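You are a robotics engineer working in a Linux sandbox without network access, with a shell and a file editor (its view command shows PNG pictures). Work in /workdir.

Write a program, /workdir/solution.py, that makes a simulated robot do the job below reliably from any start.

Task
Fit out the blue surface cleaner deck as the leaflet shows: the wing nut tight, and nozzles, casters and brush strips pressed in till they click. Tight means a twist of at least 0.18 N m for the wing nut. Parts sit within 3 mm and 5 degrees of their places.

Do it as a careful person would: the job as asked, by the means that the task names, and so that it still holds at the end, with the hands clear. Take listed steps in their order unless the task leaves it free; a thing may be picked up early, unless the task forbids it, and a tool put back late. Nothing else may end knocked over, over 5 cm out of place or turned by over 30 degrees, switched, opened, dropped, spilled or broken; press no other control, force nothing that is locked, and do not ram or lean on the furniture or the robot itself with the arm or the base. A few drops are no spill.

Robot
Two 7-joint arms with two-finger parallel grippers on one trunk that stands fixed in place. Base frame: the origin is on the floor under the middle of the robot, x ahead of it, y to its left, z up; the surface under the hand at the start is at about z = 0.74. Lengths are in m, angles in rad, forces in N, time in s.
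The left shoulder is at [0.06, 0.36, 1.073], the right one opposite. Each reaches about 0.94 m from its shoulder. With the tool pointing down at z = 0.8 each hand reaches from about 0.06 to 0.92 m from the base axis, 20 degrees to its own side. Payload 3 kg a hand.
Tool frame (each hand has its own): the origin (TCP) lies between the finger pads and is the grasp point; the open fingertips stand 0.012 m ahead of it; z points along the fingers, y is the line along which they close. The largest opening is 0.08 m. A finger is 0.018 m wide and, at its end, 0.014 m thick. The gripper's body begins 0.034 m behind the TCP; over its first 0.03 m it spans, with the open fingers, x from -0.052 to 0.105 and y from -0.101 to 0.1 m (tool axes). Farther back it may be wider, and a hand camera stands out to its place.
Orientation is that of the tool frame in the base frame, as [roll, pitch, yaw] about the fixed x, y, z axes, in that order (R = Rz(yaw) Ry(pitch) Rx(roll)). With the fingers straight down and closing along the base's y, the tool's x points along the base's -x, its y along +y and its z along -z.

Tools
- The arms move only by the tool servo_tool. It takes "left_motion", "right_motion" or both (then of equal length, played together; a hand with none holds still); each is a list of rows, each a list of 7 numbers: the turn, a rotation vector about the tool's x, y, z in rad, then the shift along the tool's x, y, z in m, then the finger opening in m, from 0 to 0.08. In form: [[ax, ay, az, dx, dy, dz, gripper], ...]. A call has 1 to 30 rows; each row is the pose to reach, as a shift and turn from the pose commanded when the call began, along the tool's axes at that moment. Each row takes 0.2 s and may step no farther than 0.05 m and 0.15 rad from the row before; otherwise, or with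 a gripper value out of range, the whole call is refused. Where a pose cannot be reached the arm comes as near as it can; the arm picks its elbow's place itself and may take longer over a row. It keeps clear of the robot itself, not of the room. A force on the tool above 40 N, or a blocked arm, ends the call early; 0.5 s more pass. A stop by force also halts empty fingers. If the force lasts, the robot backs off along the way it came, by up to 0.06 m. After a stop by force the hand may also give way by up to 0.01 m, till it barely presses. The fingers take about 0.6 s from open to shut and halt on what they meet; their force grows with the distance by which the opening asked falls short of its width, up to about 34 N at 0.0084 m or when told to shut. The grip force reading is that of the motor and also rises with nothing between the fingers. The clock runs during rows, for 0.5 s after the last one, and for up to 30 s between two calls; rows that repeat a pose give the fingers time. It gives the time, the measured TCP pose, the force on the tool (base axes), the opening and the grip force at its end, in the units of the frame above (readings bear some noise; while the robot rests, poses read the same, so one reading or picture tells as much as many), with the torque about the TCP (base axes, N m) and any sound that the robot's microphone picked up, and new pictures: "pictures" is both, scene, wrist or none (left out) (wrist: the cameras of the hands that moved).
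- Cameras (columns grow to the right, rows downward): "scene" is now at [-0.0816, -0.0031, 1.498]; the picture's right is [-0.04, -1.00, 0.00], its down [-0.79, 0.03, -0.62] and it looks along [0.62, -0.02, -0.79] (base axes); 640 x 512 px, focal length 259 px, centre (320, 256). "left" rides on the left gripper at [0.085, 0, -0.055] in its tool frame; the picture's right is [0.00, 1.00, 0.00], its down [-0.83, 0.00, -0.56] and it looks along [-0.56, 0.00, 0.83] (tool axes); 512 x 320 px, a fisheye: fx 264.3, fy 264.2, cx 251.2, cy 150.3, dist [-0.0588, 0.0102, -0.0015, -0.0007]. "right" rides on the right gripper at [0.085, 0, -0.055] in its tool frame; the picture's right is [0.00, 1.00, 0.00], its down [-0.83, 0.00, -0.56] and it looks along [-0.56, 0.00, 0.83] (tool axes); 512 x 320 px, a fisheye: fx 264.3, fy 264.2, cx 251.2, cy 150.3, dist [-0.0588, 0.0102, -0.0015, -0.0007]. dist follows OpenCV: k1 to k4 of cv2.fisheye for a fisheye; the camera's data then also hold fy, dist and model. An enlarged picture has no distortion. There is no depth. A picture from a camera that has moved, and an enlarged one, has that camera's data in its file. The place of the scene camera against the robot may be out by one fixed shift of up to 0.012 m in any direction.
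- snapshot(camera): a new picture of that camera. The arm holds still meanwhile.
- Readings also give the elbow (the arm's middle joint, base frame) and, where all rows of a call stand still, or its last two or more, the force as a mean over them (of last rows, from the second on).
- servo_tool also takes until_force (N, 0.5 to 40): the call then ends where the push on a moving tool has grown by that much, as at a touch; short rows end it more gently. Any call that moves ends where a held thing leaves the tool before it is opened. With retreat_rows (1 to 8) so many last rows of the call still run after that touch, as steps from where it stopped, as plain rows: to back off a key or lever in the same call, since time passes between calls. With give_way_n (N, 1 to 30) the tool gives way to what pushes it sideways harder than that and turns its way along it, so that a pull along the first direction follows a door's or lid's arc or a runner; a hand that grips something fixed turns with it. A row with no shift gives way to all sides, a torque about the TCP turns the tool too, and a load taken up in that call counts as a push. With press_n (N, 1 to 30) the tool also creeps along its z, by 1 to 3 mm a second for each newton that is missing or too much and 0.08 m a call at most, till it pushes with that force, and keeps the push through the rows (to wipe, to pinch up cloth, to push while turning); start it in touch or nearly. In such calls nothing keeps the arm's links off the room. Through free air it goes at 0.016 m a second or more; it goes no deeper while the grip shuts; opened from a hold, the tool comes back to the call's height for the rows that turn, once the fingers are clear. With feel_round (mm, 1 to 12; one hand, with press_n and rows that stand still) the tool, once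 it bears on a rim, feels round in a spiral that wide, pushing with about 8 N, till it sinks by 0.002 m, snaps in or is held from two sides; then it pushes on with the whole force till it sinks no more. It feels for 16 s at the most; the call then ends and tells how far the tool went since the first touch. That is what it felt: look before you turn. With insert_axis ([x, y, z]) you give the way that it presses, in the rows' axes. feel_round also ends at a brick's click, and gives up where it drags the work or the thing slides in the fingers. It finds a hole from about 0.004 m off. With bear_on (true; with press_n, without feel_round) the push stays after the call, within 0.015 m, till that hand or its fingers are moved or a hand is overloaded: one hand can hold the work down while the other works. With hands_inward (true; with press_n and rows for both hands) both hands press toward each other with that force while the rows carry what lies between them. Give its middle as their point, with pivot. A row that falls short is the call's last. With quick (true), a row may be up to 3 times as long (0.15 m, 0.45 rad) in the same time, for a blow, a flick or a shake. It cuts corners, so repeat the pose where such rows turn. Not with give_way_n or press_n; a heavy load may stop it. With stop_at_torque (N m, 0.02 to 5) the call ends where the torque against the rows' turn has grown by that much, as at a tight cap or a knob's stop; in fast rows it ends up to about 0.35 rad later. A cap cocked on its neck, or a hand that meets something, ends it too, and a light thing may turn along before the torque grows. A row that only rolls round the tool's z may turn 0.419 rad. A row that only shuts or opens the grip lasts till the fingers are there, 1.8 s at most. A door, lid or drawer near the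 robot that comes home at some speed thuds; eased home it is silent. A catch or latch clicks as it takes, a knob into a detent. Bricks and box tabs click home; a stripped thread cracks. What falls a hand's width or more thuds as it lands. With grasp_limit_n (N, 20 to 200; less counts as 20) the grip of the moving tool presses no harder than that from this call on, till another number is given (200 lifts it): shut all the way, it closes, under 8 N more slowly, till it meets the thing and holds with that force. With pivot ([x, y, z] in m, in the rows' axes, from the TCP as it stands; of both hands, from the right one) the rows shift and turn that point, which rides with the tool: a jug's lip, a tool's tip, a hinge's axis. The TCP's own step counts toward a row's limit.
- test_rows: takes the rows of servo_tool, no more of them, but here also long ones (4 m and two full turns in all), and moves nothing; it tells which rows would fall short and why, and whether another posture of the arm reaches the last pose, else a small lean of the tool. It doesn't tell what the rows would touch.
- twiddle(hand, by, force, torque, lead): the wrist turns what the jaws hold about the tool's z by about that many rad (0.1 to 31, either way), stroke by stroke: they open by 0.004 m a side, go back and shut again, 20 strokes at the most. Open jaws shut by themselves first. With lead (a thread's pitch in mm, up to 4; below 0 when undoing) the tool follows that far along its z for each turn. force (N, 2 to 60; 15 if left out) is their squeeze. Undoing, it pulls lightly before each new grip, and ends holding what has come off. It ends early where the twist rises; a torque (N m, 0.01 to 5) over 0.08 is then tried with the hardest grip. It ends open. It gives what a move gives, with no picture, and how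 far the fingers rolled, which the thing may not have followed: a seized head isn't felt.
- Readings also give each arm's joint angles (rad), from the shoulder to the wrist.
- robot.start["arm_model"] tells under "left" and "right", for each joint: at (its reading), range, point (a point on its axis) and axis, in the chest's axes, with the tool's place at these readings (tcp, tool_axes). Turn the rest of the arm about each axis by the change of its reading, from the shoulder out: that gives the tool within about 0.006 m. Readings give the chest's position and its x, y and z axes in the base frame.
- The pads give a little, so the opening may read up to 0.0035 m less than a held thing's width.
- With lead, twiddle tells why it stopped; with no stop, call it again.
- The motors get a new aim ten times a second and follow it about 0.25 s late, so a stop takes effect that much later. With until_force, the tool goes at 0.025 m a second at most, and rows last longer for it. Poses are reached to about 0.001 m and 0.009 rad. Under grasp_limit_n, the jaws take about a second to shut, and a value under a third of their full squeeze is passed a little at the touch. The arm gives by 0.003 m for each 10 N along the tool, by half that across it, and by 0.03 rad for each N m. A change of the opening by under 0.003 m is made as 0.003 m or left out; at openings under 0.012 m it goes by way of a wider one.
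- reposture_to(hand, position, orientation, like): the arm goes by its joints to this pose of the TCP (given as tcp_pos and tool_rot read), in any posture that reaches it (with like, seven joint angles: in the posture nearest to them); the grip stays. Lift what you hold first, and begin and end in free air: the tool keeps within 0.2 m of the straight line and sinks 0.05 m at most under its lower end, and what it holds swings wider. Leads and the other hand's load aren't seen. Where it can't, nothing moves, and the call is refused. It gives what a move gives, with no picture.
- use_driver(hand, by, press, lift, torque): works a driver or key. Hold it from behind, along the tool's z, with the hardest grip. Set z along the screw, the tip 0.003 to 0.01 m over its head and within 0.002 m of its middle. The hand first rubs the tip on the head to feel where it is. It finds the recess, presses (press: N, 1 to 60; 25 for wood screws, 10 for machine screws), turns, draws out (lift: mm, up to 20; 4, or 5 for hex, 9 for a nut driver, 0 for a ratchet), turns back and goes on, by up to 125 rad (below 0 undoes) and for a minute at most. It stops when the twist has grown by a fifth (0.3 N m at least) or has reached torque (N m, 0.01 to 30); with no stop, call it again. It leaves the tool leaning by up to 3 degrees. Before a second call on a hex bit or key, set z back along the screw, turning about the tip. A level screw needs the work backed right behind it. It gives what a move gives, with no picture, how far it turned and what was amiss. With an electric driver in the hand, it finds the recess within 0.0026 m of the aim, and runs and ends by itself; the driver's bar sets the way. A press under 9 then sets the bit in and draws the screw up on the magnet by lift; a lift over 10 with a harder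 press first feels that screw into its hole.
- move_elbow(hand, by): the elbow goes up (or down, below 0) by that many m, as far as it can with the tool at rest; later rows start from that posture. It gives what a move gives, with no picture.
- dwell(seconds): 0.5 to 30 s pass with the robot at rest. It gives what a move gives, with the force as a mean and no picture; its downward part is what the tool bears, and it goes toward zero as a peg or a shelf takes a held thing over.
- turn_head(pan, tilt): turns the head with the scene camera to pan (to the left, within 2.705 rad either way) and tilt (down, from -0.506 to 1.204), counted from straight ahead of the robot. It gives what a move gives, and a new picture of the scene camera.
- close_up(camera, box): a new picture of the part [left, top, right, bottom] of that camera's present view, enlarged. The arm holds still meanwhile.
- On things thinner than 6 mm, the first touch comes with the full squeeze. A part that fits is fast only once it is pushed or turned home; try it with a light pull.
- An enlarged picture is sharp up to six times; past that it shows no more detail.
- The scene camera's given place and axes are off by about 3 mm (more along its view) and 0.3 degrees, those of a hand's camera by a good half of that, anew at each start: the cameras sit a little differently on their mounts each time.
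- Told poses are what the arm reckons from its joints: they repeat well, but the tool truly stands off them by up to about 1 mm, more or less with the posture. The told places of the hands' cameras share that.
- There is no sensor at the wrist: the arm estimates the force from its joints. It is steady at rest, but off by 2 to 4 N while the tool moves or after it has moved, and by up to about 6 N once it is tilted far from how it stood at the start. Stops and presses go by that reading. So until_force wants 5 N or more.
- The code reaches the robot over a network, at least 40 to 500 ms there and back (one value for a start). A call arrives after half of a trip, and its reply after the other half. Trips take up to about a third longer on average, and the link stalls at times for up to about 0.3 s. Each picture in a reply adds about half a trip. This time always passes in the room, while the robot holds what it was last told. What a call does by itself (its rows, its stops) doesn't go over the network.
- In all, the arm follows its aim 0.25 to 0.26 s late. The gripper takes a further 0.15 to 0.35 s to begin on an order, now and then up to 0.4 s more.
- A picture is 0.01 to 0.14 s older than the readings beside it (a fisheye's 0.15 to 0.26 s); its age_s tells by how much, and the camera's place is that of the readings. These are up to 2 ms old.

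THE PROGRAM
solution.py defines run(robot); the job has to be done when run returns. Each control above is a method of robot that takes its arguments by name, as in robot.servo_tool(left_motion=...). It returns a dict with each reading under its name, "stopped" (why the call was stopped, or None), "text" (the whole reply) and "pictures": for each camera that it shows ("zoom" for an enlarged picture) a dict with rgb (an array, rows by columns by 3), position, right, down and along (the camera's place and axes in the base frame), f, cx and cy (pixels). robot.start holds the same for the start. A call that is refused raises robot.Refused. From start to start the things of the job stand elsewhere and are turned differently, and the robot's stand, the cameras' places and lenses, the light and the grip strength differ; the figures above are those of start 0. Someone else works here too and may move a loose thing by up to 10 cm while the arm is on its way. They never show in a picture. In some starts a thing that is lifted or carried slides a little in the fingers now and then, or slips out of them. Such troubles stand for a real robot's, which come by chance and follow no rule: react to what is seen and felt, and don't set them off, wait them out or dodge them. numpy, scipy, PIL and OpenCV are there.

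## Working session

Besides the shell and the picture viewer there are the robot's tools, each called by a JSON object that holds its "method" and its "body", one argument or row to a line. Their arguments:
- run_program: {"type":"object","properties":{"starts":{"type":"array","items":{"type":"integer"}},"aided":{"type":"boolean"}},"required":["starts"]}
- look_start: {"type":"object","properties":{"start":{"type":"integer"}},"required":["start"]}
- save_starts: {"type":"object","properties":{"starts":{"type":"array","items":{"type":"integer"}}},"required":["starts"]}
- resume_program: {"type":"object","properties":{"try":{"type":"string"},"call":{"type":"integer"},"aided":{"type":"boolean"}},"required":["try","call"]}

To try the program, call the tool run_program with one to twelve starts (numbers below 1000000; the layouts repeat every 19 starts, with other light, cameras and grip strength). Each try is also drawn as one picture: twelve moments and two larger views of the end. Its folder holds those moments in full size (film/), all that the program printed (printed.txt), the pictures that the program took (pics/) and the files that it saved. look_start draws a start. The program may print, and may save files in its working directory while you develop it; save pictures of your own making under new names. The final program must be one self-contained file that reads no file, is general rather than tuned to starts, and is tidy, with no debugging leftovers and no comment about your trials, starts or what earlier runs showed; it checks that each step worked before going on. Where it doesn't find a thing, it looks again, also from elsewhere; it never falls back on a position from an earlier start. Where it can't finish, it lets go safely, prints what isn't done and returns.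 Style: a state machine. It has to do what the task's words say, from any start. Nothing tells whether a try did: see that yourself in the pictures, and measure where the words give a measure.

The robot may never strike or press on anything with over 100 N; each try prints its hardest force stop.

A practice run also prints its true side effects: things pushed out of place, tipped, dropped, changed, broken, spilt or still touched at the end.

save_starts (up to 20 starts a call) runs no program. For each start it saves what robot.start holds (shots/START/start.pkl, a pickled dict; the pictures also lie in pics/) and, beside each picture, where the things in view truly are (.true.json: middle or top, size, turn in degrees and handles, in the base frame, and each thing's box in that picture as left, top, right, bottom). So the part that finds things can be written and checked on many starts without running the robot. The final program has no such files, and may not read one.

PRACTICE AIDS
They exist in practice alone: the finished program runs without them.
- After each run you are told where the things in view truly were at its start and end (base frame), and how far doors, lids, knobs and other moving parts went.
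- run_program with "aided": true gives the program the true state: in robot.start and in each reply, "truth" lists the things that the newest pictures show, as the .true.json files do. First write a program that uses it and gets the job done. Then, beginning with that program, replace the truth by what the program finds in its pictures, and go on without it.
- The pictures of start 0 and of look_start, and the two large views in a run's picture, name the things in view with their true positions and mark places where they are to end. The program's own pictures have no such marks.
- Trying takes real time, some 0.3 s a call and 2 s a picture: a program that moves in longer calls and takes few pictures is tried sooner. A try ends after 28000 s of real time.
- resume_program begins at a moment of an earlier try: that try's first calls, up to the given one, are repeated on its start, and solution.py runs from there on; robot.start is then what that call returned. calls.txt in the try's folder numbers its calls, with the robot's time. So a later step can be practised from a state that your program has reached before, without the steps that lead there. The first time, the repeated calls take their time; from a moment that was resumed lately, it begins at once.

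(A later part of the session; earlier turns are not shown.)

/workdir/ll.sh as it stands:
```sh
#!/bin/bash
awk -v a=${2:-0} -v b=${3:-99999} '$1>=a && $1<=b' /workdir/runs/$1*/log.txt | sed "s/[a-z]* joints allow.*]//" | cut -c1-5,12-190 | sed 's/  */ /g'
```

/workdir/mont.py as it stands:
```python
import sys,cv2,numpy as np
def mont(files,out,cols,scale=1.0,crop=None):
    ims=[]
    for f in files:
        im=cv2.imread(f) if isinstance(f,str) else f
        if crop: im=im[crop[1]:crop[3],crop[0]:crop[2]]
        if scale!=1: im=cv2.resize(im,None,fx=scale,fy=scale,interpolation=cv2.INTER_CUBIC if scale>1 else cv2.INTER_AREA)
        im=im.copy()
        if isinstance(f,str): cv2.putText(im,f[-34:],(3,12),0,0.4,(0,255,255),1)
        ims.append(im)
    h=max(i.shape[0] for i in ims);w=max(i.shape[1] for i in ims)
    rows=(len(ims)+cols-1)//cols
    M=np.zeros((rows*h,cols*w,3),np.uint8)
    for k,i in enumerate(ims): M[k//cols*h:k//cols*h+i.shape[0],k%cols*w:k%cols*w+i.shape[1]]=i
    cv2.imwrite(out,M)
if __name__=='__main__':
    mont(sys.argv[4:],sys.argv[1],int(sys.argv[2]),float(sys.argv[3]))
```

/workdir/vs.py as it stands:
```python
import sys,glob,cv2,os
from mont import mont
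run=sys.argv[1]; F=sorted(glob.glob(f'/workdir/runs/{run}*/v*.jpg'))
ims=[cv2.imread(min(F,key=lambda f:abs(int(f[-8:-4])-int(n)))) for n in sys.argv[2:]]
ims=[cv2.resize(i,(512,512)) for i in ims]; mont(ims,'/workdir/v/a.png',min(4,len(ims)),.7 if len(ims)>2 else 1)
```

```bash
cd /workdir; ./ll.sh 052_start33 12 17 | cut -c1-200; ./ll.sh 052_start33 60 92 | cut -c1-210 | uniq
```

```text
 12 + leaflet [0.75 0.684 0.872] yaw -0 z [0. 0. 1.]
 12 view 10 deck 0.82/0.82/1.00 [ 0.455 -0.016 0.805]
 12 view 11 leaflet 0.94/0.94/1.00 [0.744 0.062 0.873]
 12 view 12 leaflet 0.76/0.76/1.00 [0.75 0.684 0.872]
 13 repos r dt 8.6 [0.4166, 0.0045, 1.0654] F [-1.8, -0.2, 1.9] Tz 0.13 w 0.0799 j7 -1.302 
 14 servo r dt 1.2 [0.418, 0.0041, 1.0652] F [-1.2, -0.4, 1.8] Tz 0.09 w 0.0799 j7 -1.304 
 14 aim [0. 0. 0.] right
 60 servo l dt 2.0 [0.3281, -0.2196, 0.8131] F [0.5, 0.4, 0.8] Tz -0.1 w 0.0304 j7 -1.005 
 60 == route
 60 == seat bearing left tilt 0 cost 0.0 at [0.469, -0.02, 0.804] spot [0.0, 0.0, 5.0] w 32 
 61 servo l dt 2.7 [0.3282, -0.2199, 0.9808] F [-1.4, 0.0, -1.2] Tz 0.11 w 0.0304 j7 -1.117 
 62 repos l dt 2.6 [0.469, -0.0207, 0.9804] F [-0.2, -0.7, 0.4] Tz 0.09 w 0.0301 j7 -0.824 
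 63 servo l dt 1.8 [0.4688, -0.0202, 0.8588] F [-2.0, 0.3, 0.2] Tz 0.16 w 0.0301 j7 -0.806 
 64 in hand [1.4 0.3 1.6] [ 0. 0.5 -0.1]
 65 seat moved [-2.2 -1. 0. ]
 65 view 64 bearing 0.86/0.86/0.89 [ 0.469 -0.019 0.849]
 65 view 65 spindle 0.37/0.37/0.97 [ 0.467 -0.021 0.807]
 66 servo l dt 3.5 [0.467, -0.0229, 0.8461] F [-0.6, 1.1, 1.0] Tz 0.02 w 0.0301 j7 -0.798 
 66 over 40.6 [ 0.1 -0.4] [0. 0. 0.5]
 67 servo l {'until_force': 7} dt 2.2 [0.467, -0.0229, 0.8321] F [0.3, 0.2, 1.1] Tz 0.15 w 0.0301 j7 -0.792 stopped in row 8 (left hand): the force on the tool changed by as mu
 67 over 26.6 [ 0.1 -0.4] [0. 0. 0.5]
 68 servo l {'press_n': 9} dt 2.0 [0.4671, -0.0225, 0.8313] F [-1.5, 2.8, 7.5] Tz 0.15 w 0.0301 j7 -0.792 
 68 over 25.8 [ 0.5 -0.3] [ 0.2 -0. 0.5]
 69 servo l {'press_n': 10, 'feel_round': 4} dt 4.0 [0.4654, -0.0209, 0.8082] F [-1.2, -0.3, 1.6] Tz 0.07 w 0.0301 j7 -0.812 stopped in row 6 (left hand): it sank and bears aga
 69 over 2.7 [0.8 1.6] [-1.2 1.1 0.1]
 70 servo l {'until_force': 7} dt 1.4 [0.4654, -0.0209, 0.8083] F [0.2, -1.3, 1.2] Tz 0.05 w 0.0301 j7 -0.812 stopped in row 3 (left hand): the force on the tool changed by as 
 70 over 2.8 [0.8 1.6] [-1.2 1.1 0. ]
 71 servo l {'press_n': 9} dt 1.9 [0.4655, -0.021, 0.8082] F [-1.4, 0.2, 8.0] Tz 0.06 w 0.0301 j7 -0.81 
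 71 over 2.7 [0.7 1.5] [-1.1 1.1 0.1]
 72 servo l {'press_n': 10, 'feel_round': 4} dt 5.9 [0.4643, -0.0209, 0.8082] F [1.0, -1.3, 1.5] Tz 0.04 w 0.0301 j7 -0.806 stopped in row 6 (left hand): it sank and bears agai
 72 over 2.7 [0.2 2.4] [-1.7 1.2 -0.2]
 73 servo l {'until_force': 7} dt 1.3 [0.4643, -0.0209, 0.8082] F [-0.1, 0.3, 1.7] Tz 0.09 w 0.0301 j7 -0.806 stopped in row 3 (left hand): the force on the tool changed by as 
 73 over 2.7 [0.2 2.4] [-1.7 1.2 -0.2]
 74 servo l {'press_n': 9} dt 1.9 [0.4645, -0.0212, 0.8081] F [-2.0, 2.0, 8.5] Tz 0.08 w 0.0301 j7 -0.808 
 74 over 2.6 [0. 2.1] [-1.6 1.2 -0.3]
 75 servo l {'press_n': 10, 'feel_round': 4} dt 6.5 [0.4644, -0.02, 0.8083] F [0.5, -0.7, 0.4] Tz -0.04 w 0.0301 j7 -0.808 stopped in row 6 (left hand): it sank and bears again
 75 over 2.8 [1. 2.7] [-2.4 1.5 -0.2]
 76 servo l {'until_force': 15} dt 2.9 [0.4642, -0.0198, 0.8574] F [0.6, -1.0, -0.3] Tz 0.01 w 0.0301 j7 -0.817 
 76 ## seat: the bearing did not go home
 76 == recover
 76 == route
 76 == seat bearing left tilt 0 cost 0.0 at [0.465, -0.021, 0.805] spot [0.0, 0.0, 5.0] w 32 
 77 servo l dt 4.7 [0.4653, -0.0206, 0.8607] F [-0.6, -0.6, -0.5] Tz -0.06 w 0.0301 j7 -2.705 
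 78 in hand [ 0.1 -0. -0.1] [ 0.2 1.4 -0.1]
 79 seat moved [-1.3 1.5 0. ]
 79 view 78 bearing 0.88/0.88/0.89 [ 0.467 -0.021 0.851]
 79 view 79 spindle 0.36/0.36/1.00 [ 0.465 -0.02 0.807]
 80 servo l dt 2.4 [0.4646, -0.0197, 0.8465] F [-0.1, -1.5, -1.4] Tz -0.05 w 0.0301 j7 -2.728 
 80 over 41.1 [ 0.6 -0. ] [-0. -0.3 -0.5]
 81 servo l {'until_force': 7} dt 3.8 [0.4643, -0.0192, 0.808] F [-1.5, 0.0, 0.3] Tz 0.02 w 0.0301 j7 -2.683 stopped in row 15 (left hand): the force on the tool changed by as 
 81 over 2.6 [-0. -0.] [-0. -0.3 -0.5]
 82 servo l {'press_n': 9} dt 1.9 [0.4648, -0.0195, 0.808] F [-0.7, 2.2, 9.8] Tz 0.15 w 0.0301 j7 -2.684 
 82 over 2.6 [0.4 0.3] [-0.1 -0.1 -0.4]
 83 servo l {'press_n': 10, 'feel_round': 4} dt 5.8 [0.4638, -0.0198, 0.8079] F [0.3, 0.0, 1.3] Tz 0.04 w 0.0301 j7 -2.674 stopped in row 6 (left hand): it sank and bears again
 83 over 2.5 [ 0.3 -0.7] [ 0.1 -0.6 -0.5]
 84 servo l {'until_force': 7} dt 1.4 [0.4638, -0.0197, 0.8079] F [0.3, 0.1, 1.2] Tz 0.03 w 0.0301 j7 -2.674 stopped in row 3 (left hand): the force on the tool changed by as m
 84 over 2.5 [ 0.2 -0.7] [ 0.1 -0.6 -0.5]
 85 servo l {'press_n': 9} dt 1.9 [0.464, -0.02, 0.8079] F [-1.9, 2.4, 10.5] Tz 0.04 w 0.0301 j7 -2.67 
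 85 over 2.5 [ 0.6 -0.6] [ 0.3 -0.5 -0.4]
 86 servo l {'press_n': 10, 'feel_round': 4} dt 7.3 [0.4643, -0.0192, 0.8079] F [-0.8, -1.4, 1.9] Tz 0.09 w 0.0301 j7 -2.663 stopped in row 6 (left hand): it sank and bears aga
 86 over 2.5 [0.2 0.1] [ 0.5 -1.1 -0.5]
 87 servo l {'until_force': 7} dt 1.4 [0.4644, -0.0193, 0.8079] F [-0.4, 0.1, 1.3] Tz 0.09 w 0.0301 j7 -2.663 stopped in row 3 (left hand): the force on the tool changed by as 
 87 over 2.5 [0.3 0.1] [ 0.4 -1. -0.5]
 88 servo l {'press_n': 9} dt 1.9 [0.4646, -0.0194, 0.8079] F [-2.4, 1.9, 8.2] Tz 0.1 w 0.0301 j7 -2.662 
 88 over 2.5 [0.5 0.3] [ 0.6 -1. -0.5]
 89 servo l {'press_n': 10, 'feel_round': 4} dt 5.9 [0.4643, -0.0189, 0.8079] F [-1.0, -1.2, 0.1] Tz -0.1 w 0.0301 j7 -2.646 stopped in row 6 (left hand): it sank and bears aga
 89 over 2.5 [-0. 0.4] [ 0.9 -1.4 -0.3]
 90 servo l {'until_force': 15} dt 2.9 [0.4641, -0.0187, 0.8579] F [-0.9, 1.2, 0.6] Tz 0.05 w 0.0301 j7 -2.704 
 90 ## seat: the bearing did not go home
 90 == recover
 90 == route
 90 == seat bearing left tilt 2 cost 0.0 at [0.466, -0.021, 0.805] spot [0.0, 0.0, 5.0] w 32 
 91 servo l dt 5.7 [0.4653, -0.021, 0.8595] F [1.6, -0.4, 1.4] Tz 0.11 w 0.0301 j7 -0.044 
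 92 in hand [-0. 0. -0.] [-0.1 -1.6 0.2]
```

```bash
cd /workdir; ./ll.sh 052_start31 155 172 | cut -c1-200 | uniq;  ./ll.sh 052_start31 203 257 | grep -E "view|over|in hand|moved|torque" | cut -c1-200 | uniq | tail -22; ./ll.sh 052_start31 287 305 | cut -c1-200 | uniq
```

```text
 155 servo r dt 2.0 [0.4401, -0.0893, 0.9769] F [1.0, 1.4, -4.9] Tz 0.31 w 0.0211 j7 1.698 
 156 repos r dt 3.2 [0.4512, -0.3947, 0.9679] F [1.2, 1.2, -0.8] Tz 0.06 w 0.0211 j7 0.382 
 157 repos r dt 2.7 [0.2997, -0.68, 1.0805] F [1.9, -0.1, -0.8] Tz -0.07 w 0.0211 j7 -0.934 
 158 servo r dt 1.2 [0.3005, -0.6798, 1.0794] F [0.9, 0.1, -1.4] Tz -0.02 w 0.0211 j7 -0.93 
 159 in hand [-0.4 0. 0.3] [-0.4 -1.4 -0.2]
 159 view 159 bar 0.74/0.74/0.67 [0.479 0.005 0.987]
 159 == route
 159 == seat bar left tilt 2 cost 0.0 at [0.515, -0.07, 0.816] spot [0.0, 0.0, 8.0] w 26 
 160 repos l dt 4.2 [0.4163, -0.0378, 0.9459] F [0.3, 2.2, 1.1] Tz 0.01 w 0.0257 j7 -1.112 
 161 repos l dt 2.5 [0.5152, -0.0701, 0.9801] F [-1.6, 1.4, -1.2] Tz -0.03 w 0.0257 j7 -0.752 
 162 servo l dt 2.3 [0.5154, -0.0693, 0.8624] F [-0.9, 0.3, -1.2] Tz 0.11 w 0.0257 j7 -0.707 
 163 in hand [ 0.2 0. -0.1] [ 0.3 0.4 -0.1]
 164 seat moved [-0.1 -1.1 0. ]
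 164 view 163 bar 0.82/0.82/0.67 [ 0.515 -0.069 0.857]
 164 view 164 spindle 0.95/0.95/0.25 [ 0.515 -0.071 0.808]
 165 servo l dt 2.6 [0.5149, -0.0705, 0.8475] F [-0.8, 0.3, -0.3] Tz 0.14 w 0.0257 j7 -0.698 
 165 over 31.6 [0.6 0. ] [-0.2 -0.2 -0. ]
 166 servo l {'until_force': 7} dt 3.4 [0.5149, -0.0707, 0.8157] F [-3.0, 1.5, 3.1] Tz 0.19 w 0.0257 j7 -0.684 
 166 over -0.2 [0.4 0. ] [-0.2 -0.2 0.1]
 167 servo l {'press_n': 8} dt 2.0 [0.5149, -0.0708, 0.8157] F [-4.8, 3.2, 8.8] Tz 0.2 w 0.0257 j7 -0.682 
 168 servo l dt 2.8 [0.5151, -0.0707, 0.8146] F [-1.6, 0.1, 0.4] Tz 0.13 w 0.0356 j7 -0.684 
 169 servo l dt 1.6 [0.514, -0.0717, 0.8562] F [-0.2, -0.5, -0.7] Tz -0.23 w 0.0356 j7 -0.695 
 170 servo l dt 1.4 [0.5151, -0.0719, 0.8596] F [-0.7, 0.3, -1.5] Tz -0.25 w 0.0356 j7 -0.698 
 171 view 171 bar 0.75/0.75/0.90 [ 0.515 -0.07 0.811]
 171 == tick_off mem ['916956', '819716']
 171 ## bar fitted
 171 == next_step
 171 == choose
 171 == pick nut left tilt 1 cost 3.4 at [0.33, -0.26, 0.754] spot [0.0, 0.0, 7.0] w 15 
 172 servo l dt 3.7 [0.5158, -0.0713, 0.9798] F [-0.5, -0.3, -1.1] Tz -0.11 w 0.0356 j7 -0.738 
 208 view 208 spindle 0.93/0.93/0.51 [ 0.514 -0.07 0.808]
 209 over 16.5 [0.2 0.1] [ 0.1 0.4 -0.2]
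 210 over 6.4 [ 0.1 -0.4] [0.3 0.3 0.3]
 211 over 6.4 [ 0.1 -0.4] [0.2 0.3 0.3]
 215 view 215 nut 0.87/0.87/1.00 [ 0.514 -0.07 0.833]
 224 view 224 nut 0.81/0.81/1.00 [ 0.515 -0.07 0.834]
 227 servo l {'stop_at_torque': 0.5} dt 3.0 [0.5145, -0.0703, 0.84] F [-0.1, 0.0, 0.0] Tz -0.1 w 0.0138 j7 -2.609 
 229 servo l {'stop_at_torque': 0.5} dt 3.6 [0.5147, -0.0706, 0.8394] F [-2.1, 1.3, -2.1] Tz -0.12 w 0.0138 j7 -2.522 
 231 servo l {'stop_at_torque': 0.5} dt 3.6 [0.5143, -0.0703, 0.8388] F [-1.6, 3.7, 0.5] Tz -0.05 w 0.0138 j7 -2.531 
 233 servo l {'stop_at_torque': 0.5} dt 4.0 [0.5142, -0.0702, 0.8387] F [-4.4, 4.3, 0.9] Tz -0.12 w 0.0138 j7 -2.527 
 235 servo l {'stop_at_torque': 0.5} dt 4.0 [0.5143, -0.0704, 0.8372] F [-4.2, 5.3, 0.2] Tz -0.11 w 0.014 j7 -2.529 
 237 servo l {'stop_at_torque': 0.5} dt 3.6 [0.5148, -0.0705, 0.837] F [-1.2, 1.2, -1.5] Tz -0.14 w 0.0138 j7 -2.524 
 239 servo l {'stop_at_torque': 0.5} dt 3.6 [0.515, -0.0706, 0.8368] F [-1.0, 1.2, -0.6] Tz -0.16 w 0.0138 j7 -2.512 
 241 servo l {'stop_at_torque': 0.5} dt 4.6 [0.5147, -0.0707, 0.8363] F [-0.4, 0.7, -0.7] Tz -0.03 w 0.0138 j7 -2.522 
 243 servo l {'stop_at_torque': 0.5} dt 3.2 [0.5145, -0.0701, 0.8356] F [-0.8, 5.5, -1.1] Tz 0.01 w 0.0138 j7 -2.524 
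 245 servo l {'stop_at_torque': 0.5} dt 4.0 [0.5142, -0.0703, 0.8354] F [-5.2, 4.8, -0.9] Tz -0.09 w 0.0138 j7 -2.531 
 247 servo l {'stop_at_torque': 0.5} dt 3.6 [0.5147, -0.0705, 0.8349] F [-1.4, 0.5, -1.1] Tz -0.15 w 0.0138 j7 -2.525 
 249 servo l {'stop_at_torque': 0.5} dt 4.0 [0.5142, -0.0704, 0.8345] F [-4.0, 4.2, -0.5] Tz -0.07 w 0.0138 j7 -2.534 
 251 servo l {'stop_at_torque': 0.5} dt 3.3 [0.5147, -0.0706, 0.8343] F [-1.2, -0.3, -1.8] Tz 0.14 w 0.0135 j7 -1.817 stopped in row 9 (left hand): the torque grew by the amount
 253 servo l {'stop_at_torque': 0.4} dt 2.9 [0.5148, -0.0702, 0.8341] F [-1.7, 1.7, 0.1] Tz 0.06 w 0.0138 j7 -2.084 stopped in row 7 (left hand): the torque grew by the amount a
 257 view 256 nut 0.52/0.52/1.00 [ 0.515 -0.07 0.828]
 257 view 257 bar 0.63/0.63/0.91 [ 0.514 -0.071 0.81 ]
 287 in hand [-1. 0. 0.1] [ 0.2 -1.7 -0. ]
 287 view 287 nozzle 0.72/0.72/0.81 [0.457 0. 0.98 ]
 287 == route
 287 == seat nozzle left tilt 2 cost 0.0 at [0.515, 0.021, 0.834] spot [0.0, 0.0, 7.0] w 21 
 288 servo l dt 4.0 [0.515, 0.0217, 0.8654] F [0.1, 0.2, -0.6] Tz 0.18 w 0.0198 j7 0.642 
 289 in hand [-0.1 0.1 -0. ] [ 0.5 -0.2 -0.1]
 290 seat moved [-0.6 0.4 0. ]
 290 view 289 nozzle 0.67/0.67/0.81 [0.515 0.022 0.852]
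 290 view 290 bar end 0.47/0.47/1.00 [0.514 0.022 0.811]
 291 servo l dt 2.6 [0.5137, 0.0218, 0.8501] F [-0.2, -0.1, 0.6] Tz -0.03 w 0.0198 j7 0.644 
 291 over 16.3 [-0.2 0.3] [-0.1 -0.1 -0.2]
 292 servo l {'until_force': 7} dt 1.8 [0.5136, 0.0217, 0.844] F [-0.7, 0.1, 1.3] Tz -0.03 w 0.0198 j7 0.646 stopped in row 5 (left hand): the force on the tool changed by as mu
 292 over 10.2 [-0.4 0.3] [-0.1 -0.1 -0.2]
 293 servo l {'press_n': 9} dt 1.9 [0.5139, 0.0215, 0.844] F [-2.8, 1.7, 8.0] Tz -0.05 w 0.0198 j7 0.646 
 293 over 10.2 [-0.2 -0.1] [-0.2 -0.2 -0.2]
 294 servo l {'press_n': 10, 'feel_round': 4} dt 17.0 [0.5143, 0.0225, 0.8437] F [-2.6, -1.0, 5.9] Tz -0.17 w 0.0195 j7 0.632 the left tool went since the first touch: [0.0005,
 294 over 9.9 [0.5 0.7] [ 0.1 0.3 -0.6]
 295 servo l {'until_force': 7} dt 1.3 [0.5145, 0.0226, 0.8437] F [-1.7, 0.4, 1.4] Tz -0.18 w 0.0195 j7 0.634 stopped in row 2 (left hand): the force on the tool changed by as m
 295 over 9.9 [0.8 0.7] [ 0.1 0.3 -0.5]
 296 servo l {'press_n': 9} dt 2.0 [0.5148, 0.0225, 0.8437] F [-2.3, 1.8, 7.8] Tz -0.16 w 0.0195 j7 0.635 
 296 over 9.9 [1. 0.4] [ 0.1 0.3 -0.5]
 297 servo l {'press_n': 10, 'feel_round': 4} dt 17.0 [0.514, 0.0235, 0.8439] F [-0.6, -2.8, 6.1] Tz -0.02 w 0.0195 j7 0.635 the left tool went since the first touch: [-0.0009,
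 297 over 10.1 [0.8 1.7] [ 0.1 0.1 -0.7]
 298 servo l {'until_force': 7} dt 1.3 [0.5135, 0.024, 0.8439] F [-1.2, -1.1, 1.8] Tz -0.02 w 0.0195 j7 0.641 stopped in row 3 (left hand): the force on the tool changed by as m
 298 over 10.1 [0.6 2.4] [ 0.1 0.2 -0.3]
 299 servo l {'press_n': 9} dt 2.0 [0.5136, 0.024, 0.8439] F [-4.1, -0.1, 8.7] Tz -0.02 w 0.0195 j7 0.639 
 299 over 10.1 [0.7 2.3] [ 0.2 0.3 -0.3]
 300 servo l {'press_n': 10, 'feel_round': 4} dt 17.0 [0.5153, 0.0243, 0.8435] F [-3.4, -0.5, 7.3] Tz 0.02 w 0.0195 j7 0.637 the left tool went since the first touch: [0.0016, 
 300 over 9.7 [2.3 1.8] [ 0.2 0.2 -0.5]
 301 servo l {'until_force': 15} dt 1.8 [0.5155, 0.0249, 0.8591] F [-1.8, 0.7, -2.4] Tz 0.01 w 0.0195 j7 0.637 
 301 ## seat: the nozzle did not go home
 301 == recover
 301 == route
 301 == seat nozzle left tilt 2 cost 0.0 at [0.515, 0.021, 0.834] spot [0.0, 0.0, 7.0] w 21 
 302 servo l dt 1.3 [0.5142, 0.0216, 0.865] F [-0.8, 0.4, -1.0] Tz -0.06 w 0.0195 j7 0.656 
 303 in hand [ 0.1 0. -0.5] [-0.2 -1. -0.1]
 304 seat moved [-0.9 0.6 0. ]
 304 view 303 nozzle 0.70/0.70/0.80 [0.514 0.022 0.852]
 304 view 304 bar end 0.52/0.52/1.00 [0.514 0.022 0.811]
 305 servo l dt 2.6 [0.5146, 0.0215, 0.8502] F [0.2, 0.1, 0.2] Tz -0.09 w 0.0195 j7 0.644 
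 305 over 16.9 [ 0.4 -0.7] [-0.3 -0.1 0.6]
```

```bash
cd /workdir; ./ll.sh 052_start31 0 162 | grep -E "bar|in hand" | cut -c1-160; ./ll.sh 052_start33 0 9 | cut -c1-200 | grep -v repos; python vs.py 052_start31 122 138 139 159 171 290; cp v/a.png v/b.png; python vs.py 052_start33 1 2 56 64 65 79
```

```text
 26 + bar [ 0.491 -0.447 0.749] yaw 20 z [ 0. 0. -1.]
 30 view 26 bar 0.69/0.71/1.00 [ 0.491 -0.447 0.749]
 30 view 28 bar 0.18/0.21/0.49 [ 0.305 -0.171 0.749]
 106 in hand [ 1.5 0.1 -1.7] [0.2 0.6 0. ]
 117 == pick bar right tilt 0 cost 2.1 at [0.538, -0.43, 0.753] spot [50.0, 0.0, 8.0] w 12 
 122 view 122 bar 0.70/0.73/0.79 [ 0.491 -0.448 0.749]
 125 - bar [ 0.491 -0.448 0.749]
 135 in hand [-0.6 -0.1 4.3] [ 2.9 -1.5 -0. ]
 135 view 134 bar 0.69/0.69/0.69 [ 0.471 -0.001 0.96 ]
 135 view 135 bar 0.69/0.69/0.69 [ 0.471 -0.001 0.96 ]
 139 ## hand_over: the bar has slid in the fingers
 149 in hand [0.1 0. 0.5] [ 1.6 -0.7 0.1]
 150 view 148 bar 0.62/0.62/0.71 [0.478 0.004 0.988]
 150 view 149 bar 0.62/0.62/0.71 [0.478 0.004 0.988]
 150 view 150 bar 0.74/0.74/0.88 [0.479 0.005 0.988]
 153 - bar [0.479 0.005 0.987]
 159 in hand [-0.4 0. 0.3] [-0.4 -1.4 -0.2]
 159 view 159 bar 0.74/0.74/0.67 [0.479 0.005 0.987]
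 159 == seat bar left tilt 2 cost 0.0 at [0.515, -0.07, 0.816] spot [0.0, 0.0, 8.0] w 26 
 0 == prepare
 4 == find_deck
 6 servo r dt 1.9 [0.2993, -0.6797, 1.0803] F [0.3, 0.7, 1.6] Tz 0.02 w 0.0799 j7 -0.923 
 8 servo l dt 1.2 [0.3008, 0.6806, 1.0805] F [-0.2, -0.1, 0.6] Tz 0.03 w 0.0799 j7 -0.916 
```

View /workdir/v/b.png

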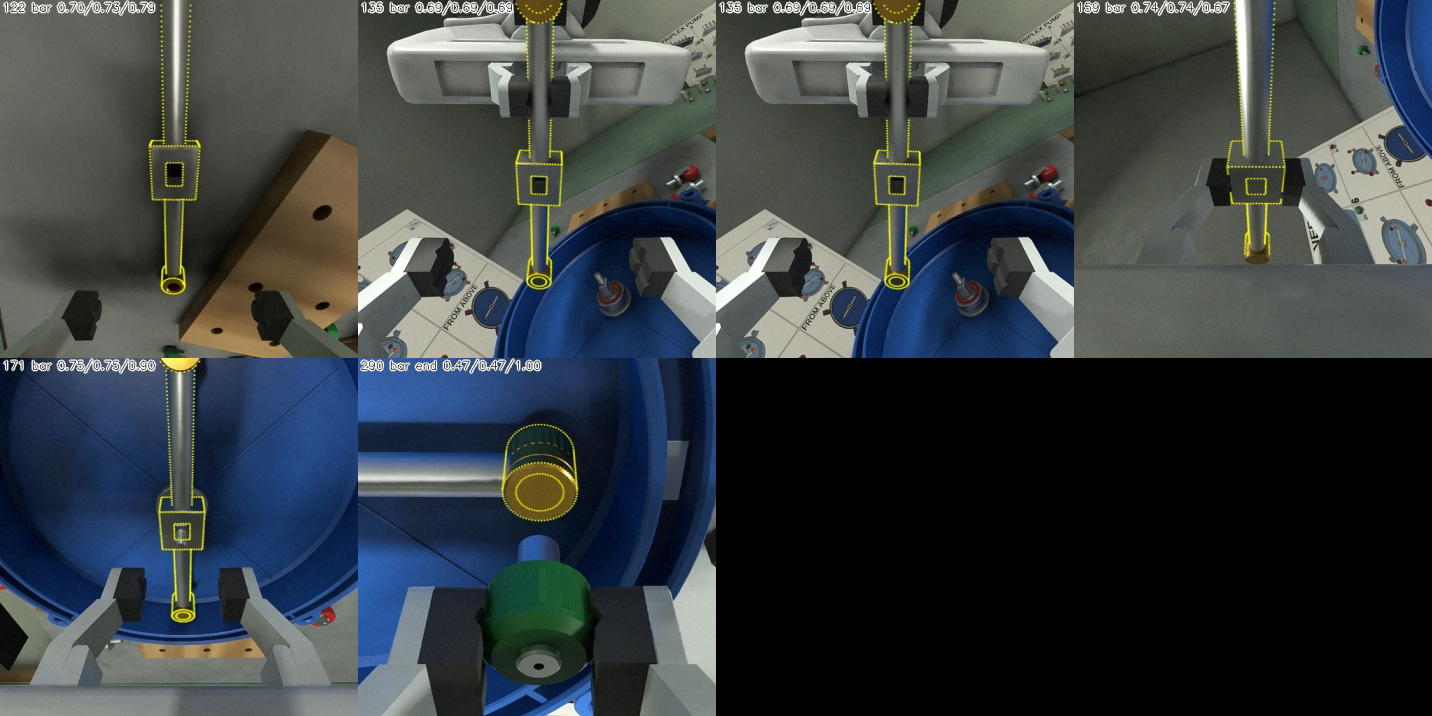

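```bash
cd /workdir; wc -l dev/p*.py solution.py; ls runs | tail -8; cat build.py
```

```text
   245 dev/p1_geom.py
   157 dev/p2_shapes.py
   187 dev/p3_fit.py
   246 dev/p3_more.py
   116 dev/p4_arm.py
   156 dev/p5_rig.py
   193 dev/p6_room.py
   266 dev/p7_plan.py
   429 dev/p8_bench.py
   653 dev/p9_job.py
  2774 solution.py
  5422 total
051_start22
051_start27
051_start28
051_start29
052_start30
052_start31
052_start32
052_start33
"""build.py            -> clean solution; build.py log [stop=state] [resume=path/sNNNN_state.pkl] [file.py]"""
import glob,sys,os,zlib,base64
text=''.join(open(p).read() for p in sorted(glob.glob('/workdir/dev/p[0-9]*.py')))
for a in sys.argv[1:]:
    if a=='log': text+=open('/workdir/dev/log.py').read()
    elif a.startswith('stop='): text+='\nSTOP=%r\n'%(tuple(a[5:].split(',')),)
    elif a.startswith('resume='):
        b=os.path.basename(a[7:]); text+='\nRESUME=%r\n'%((int(b[1:5]),b[6:-4].rstrip('2'),base64.b64encode(zlib.compress(open(a[7:],'rb').read())).decode()),)
    else: text+=open('/workdir/dev/'+a).read()
compile(text,'solution.py','exec'); open('/workdir/solution.py','w').write(text)
```

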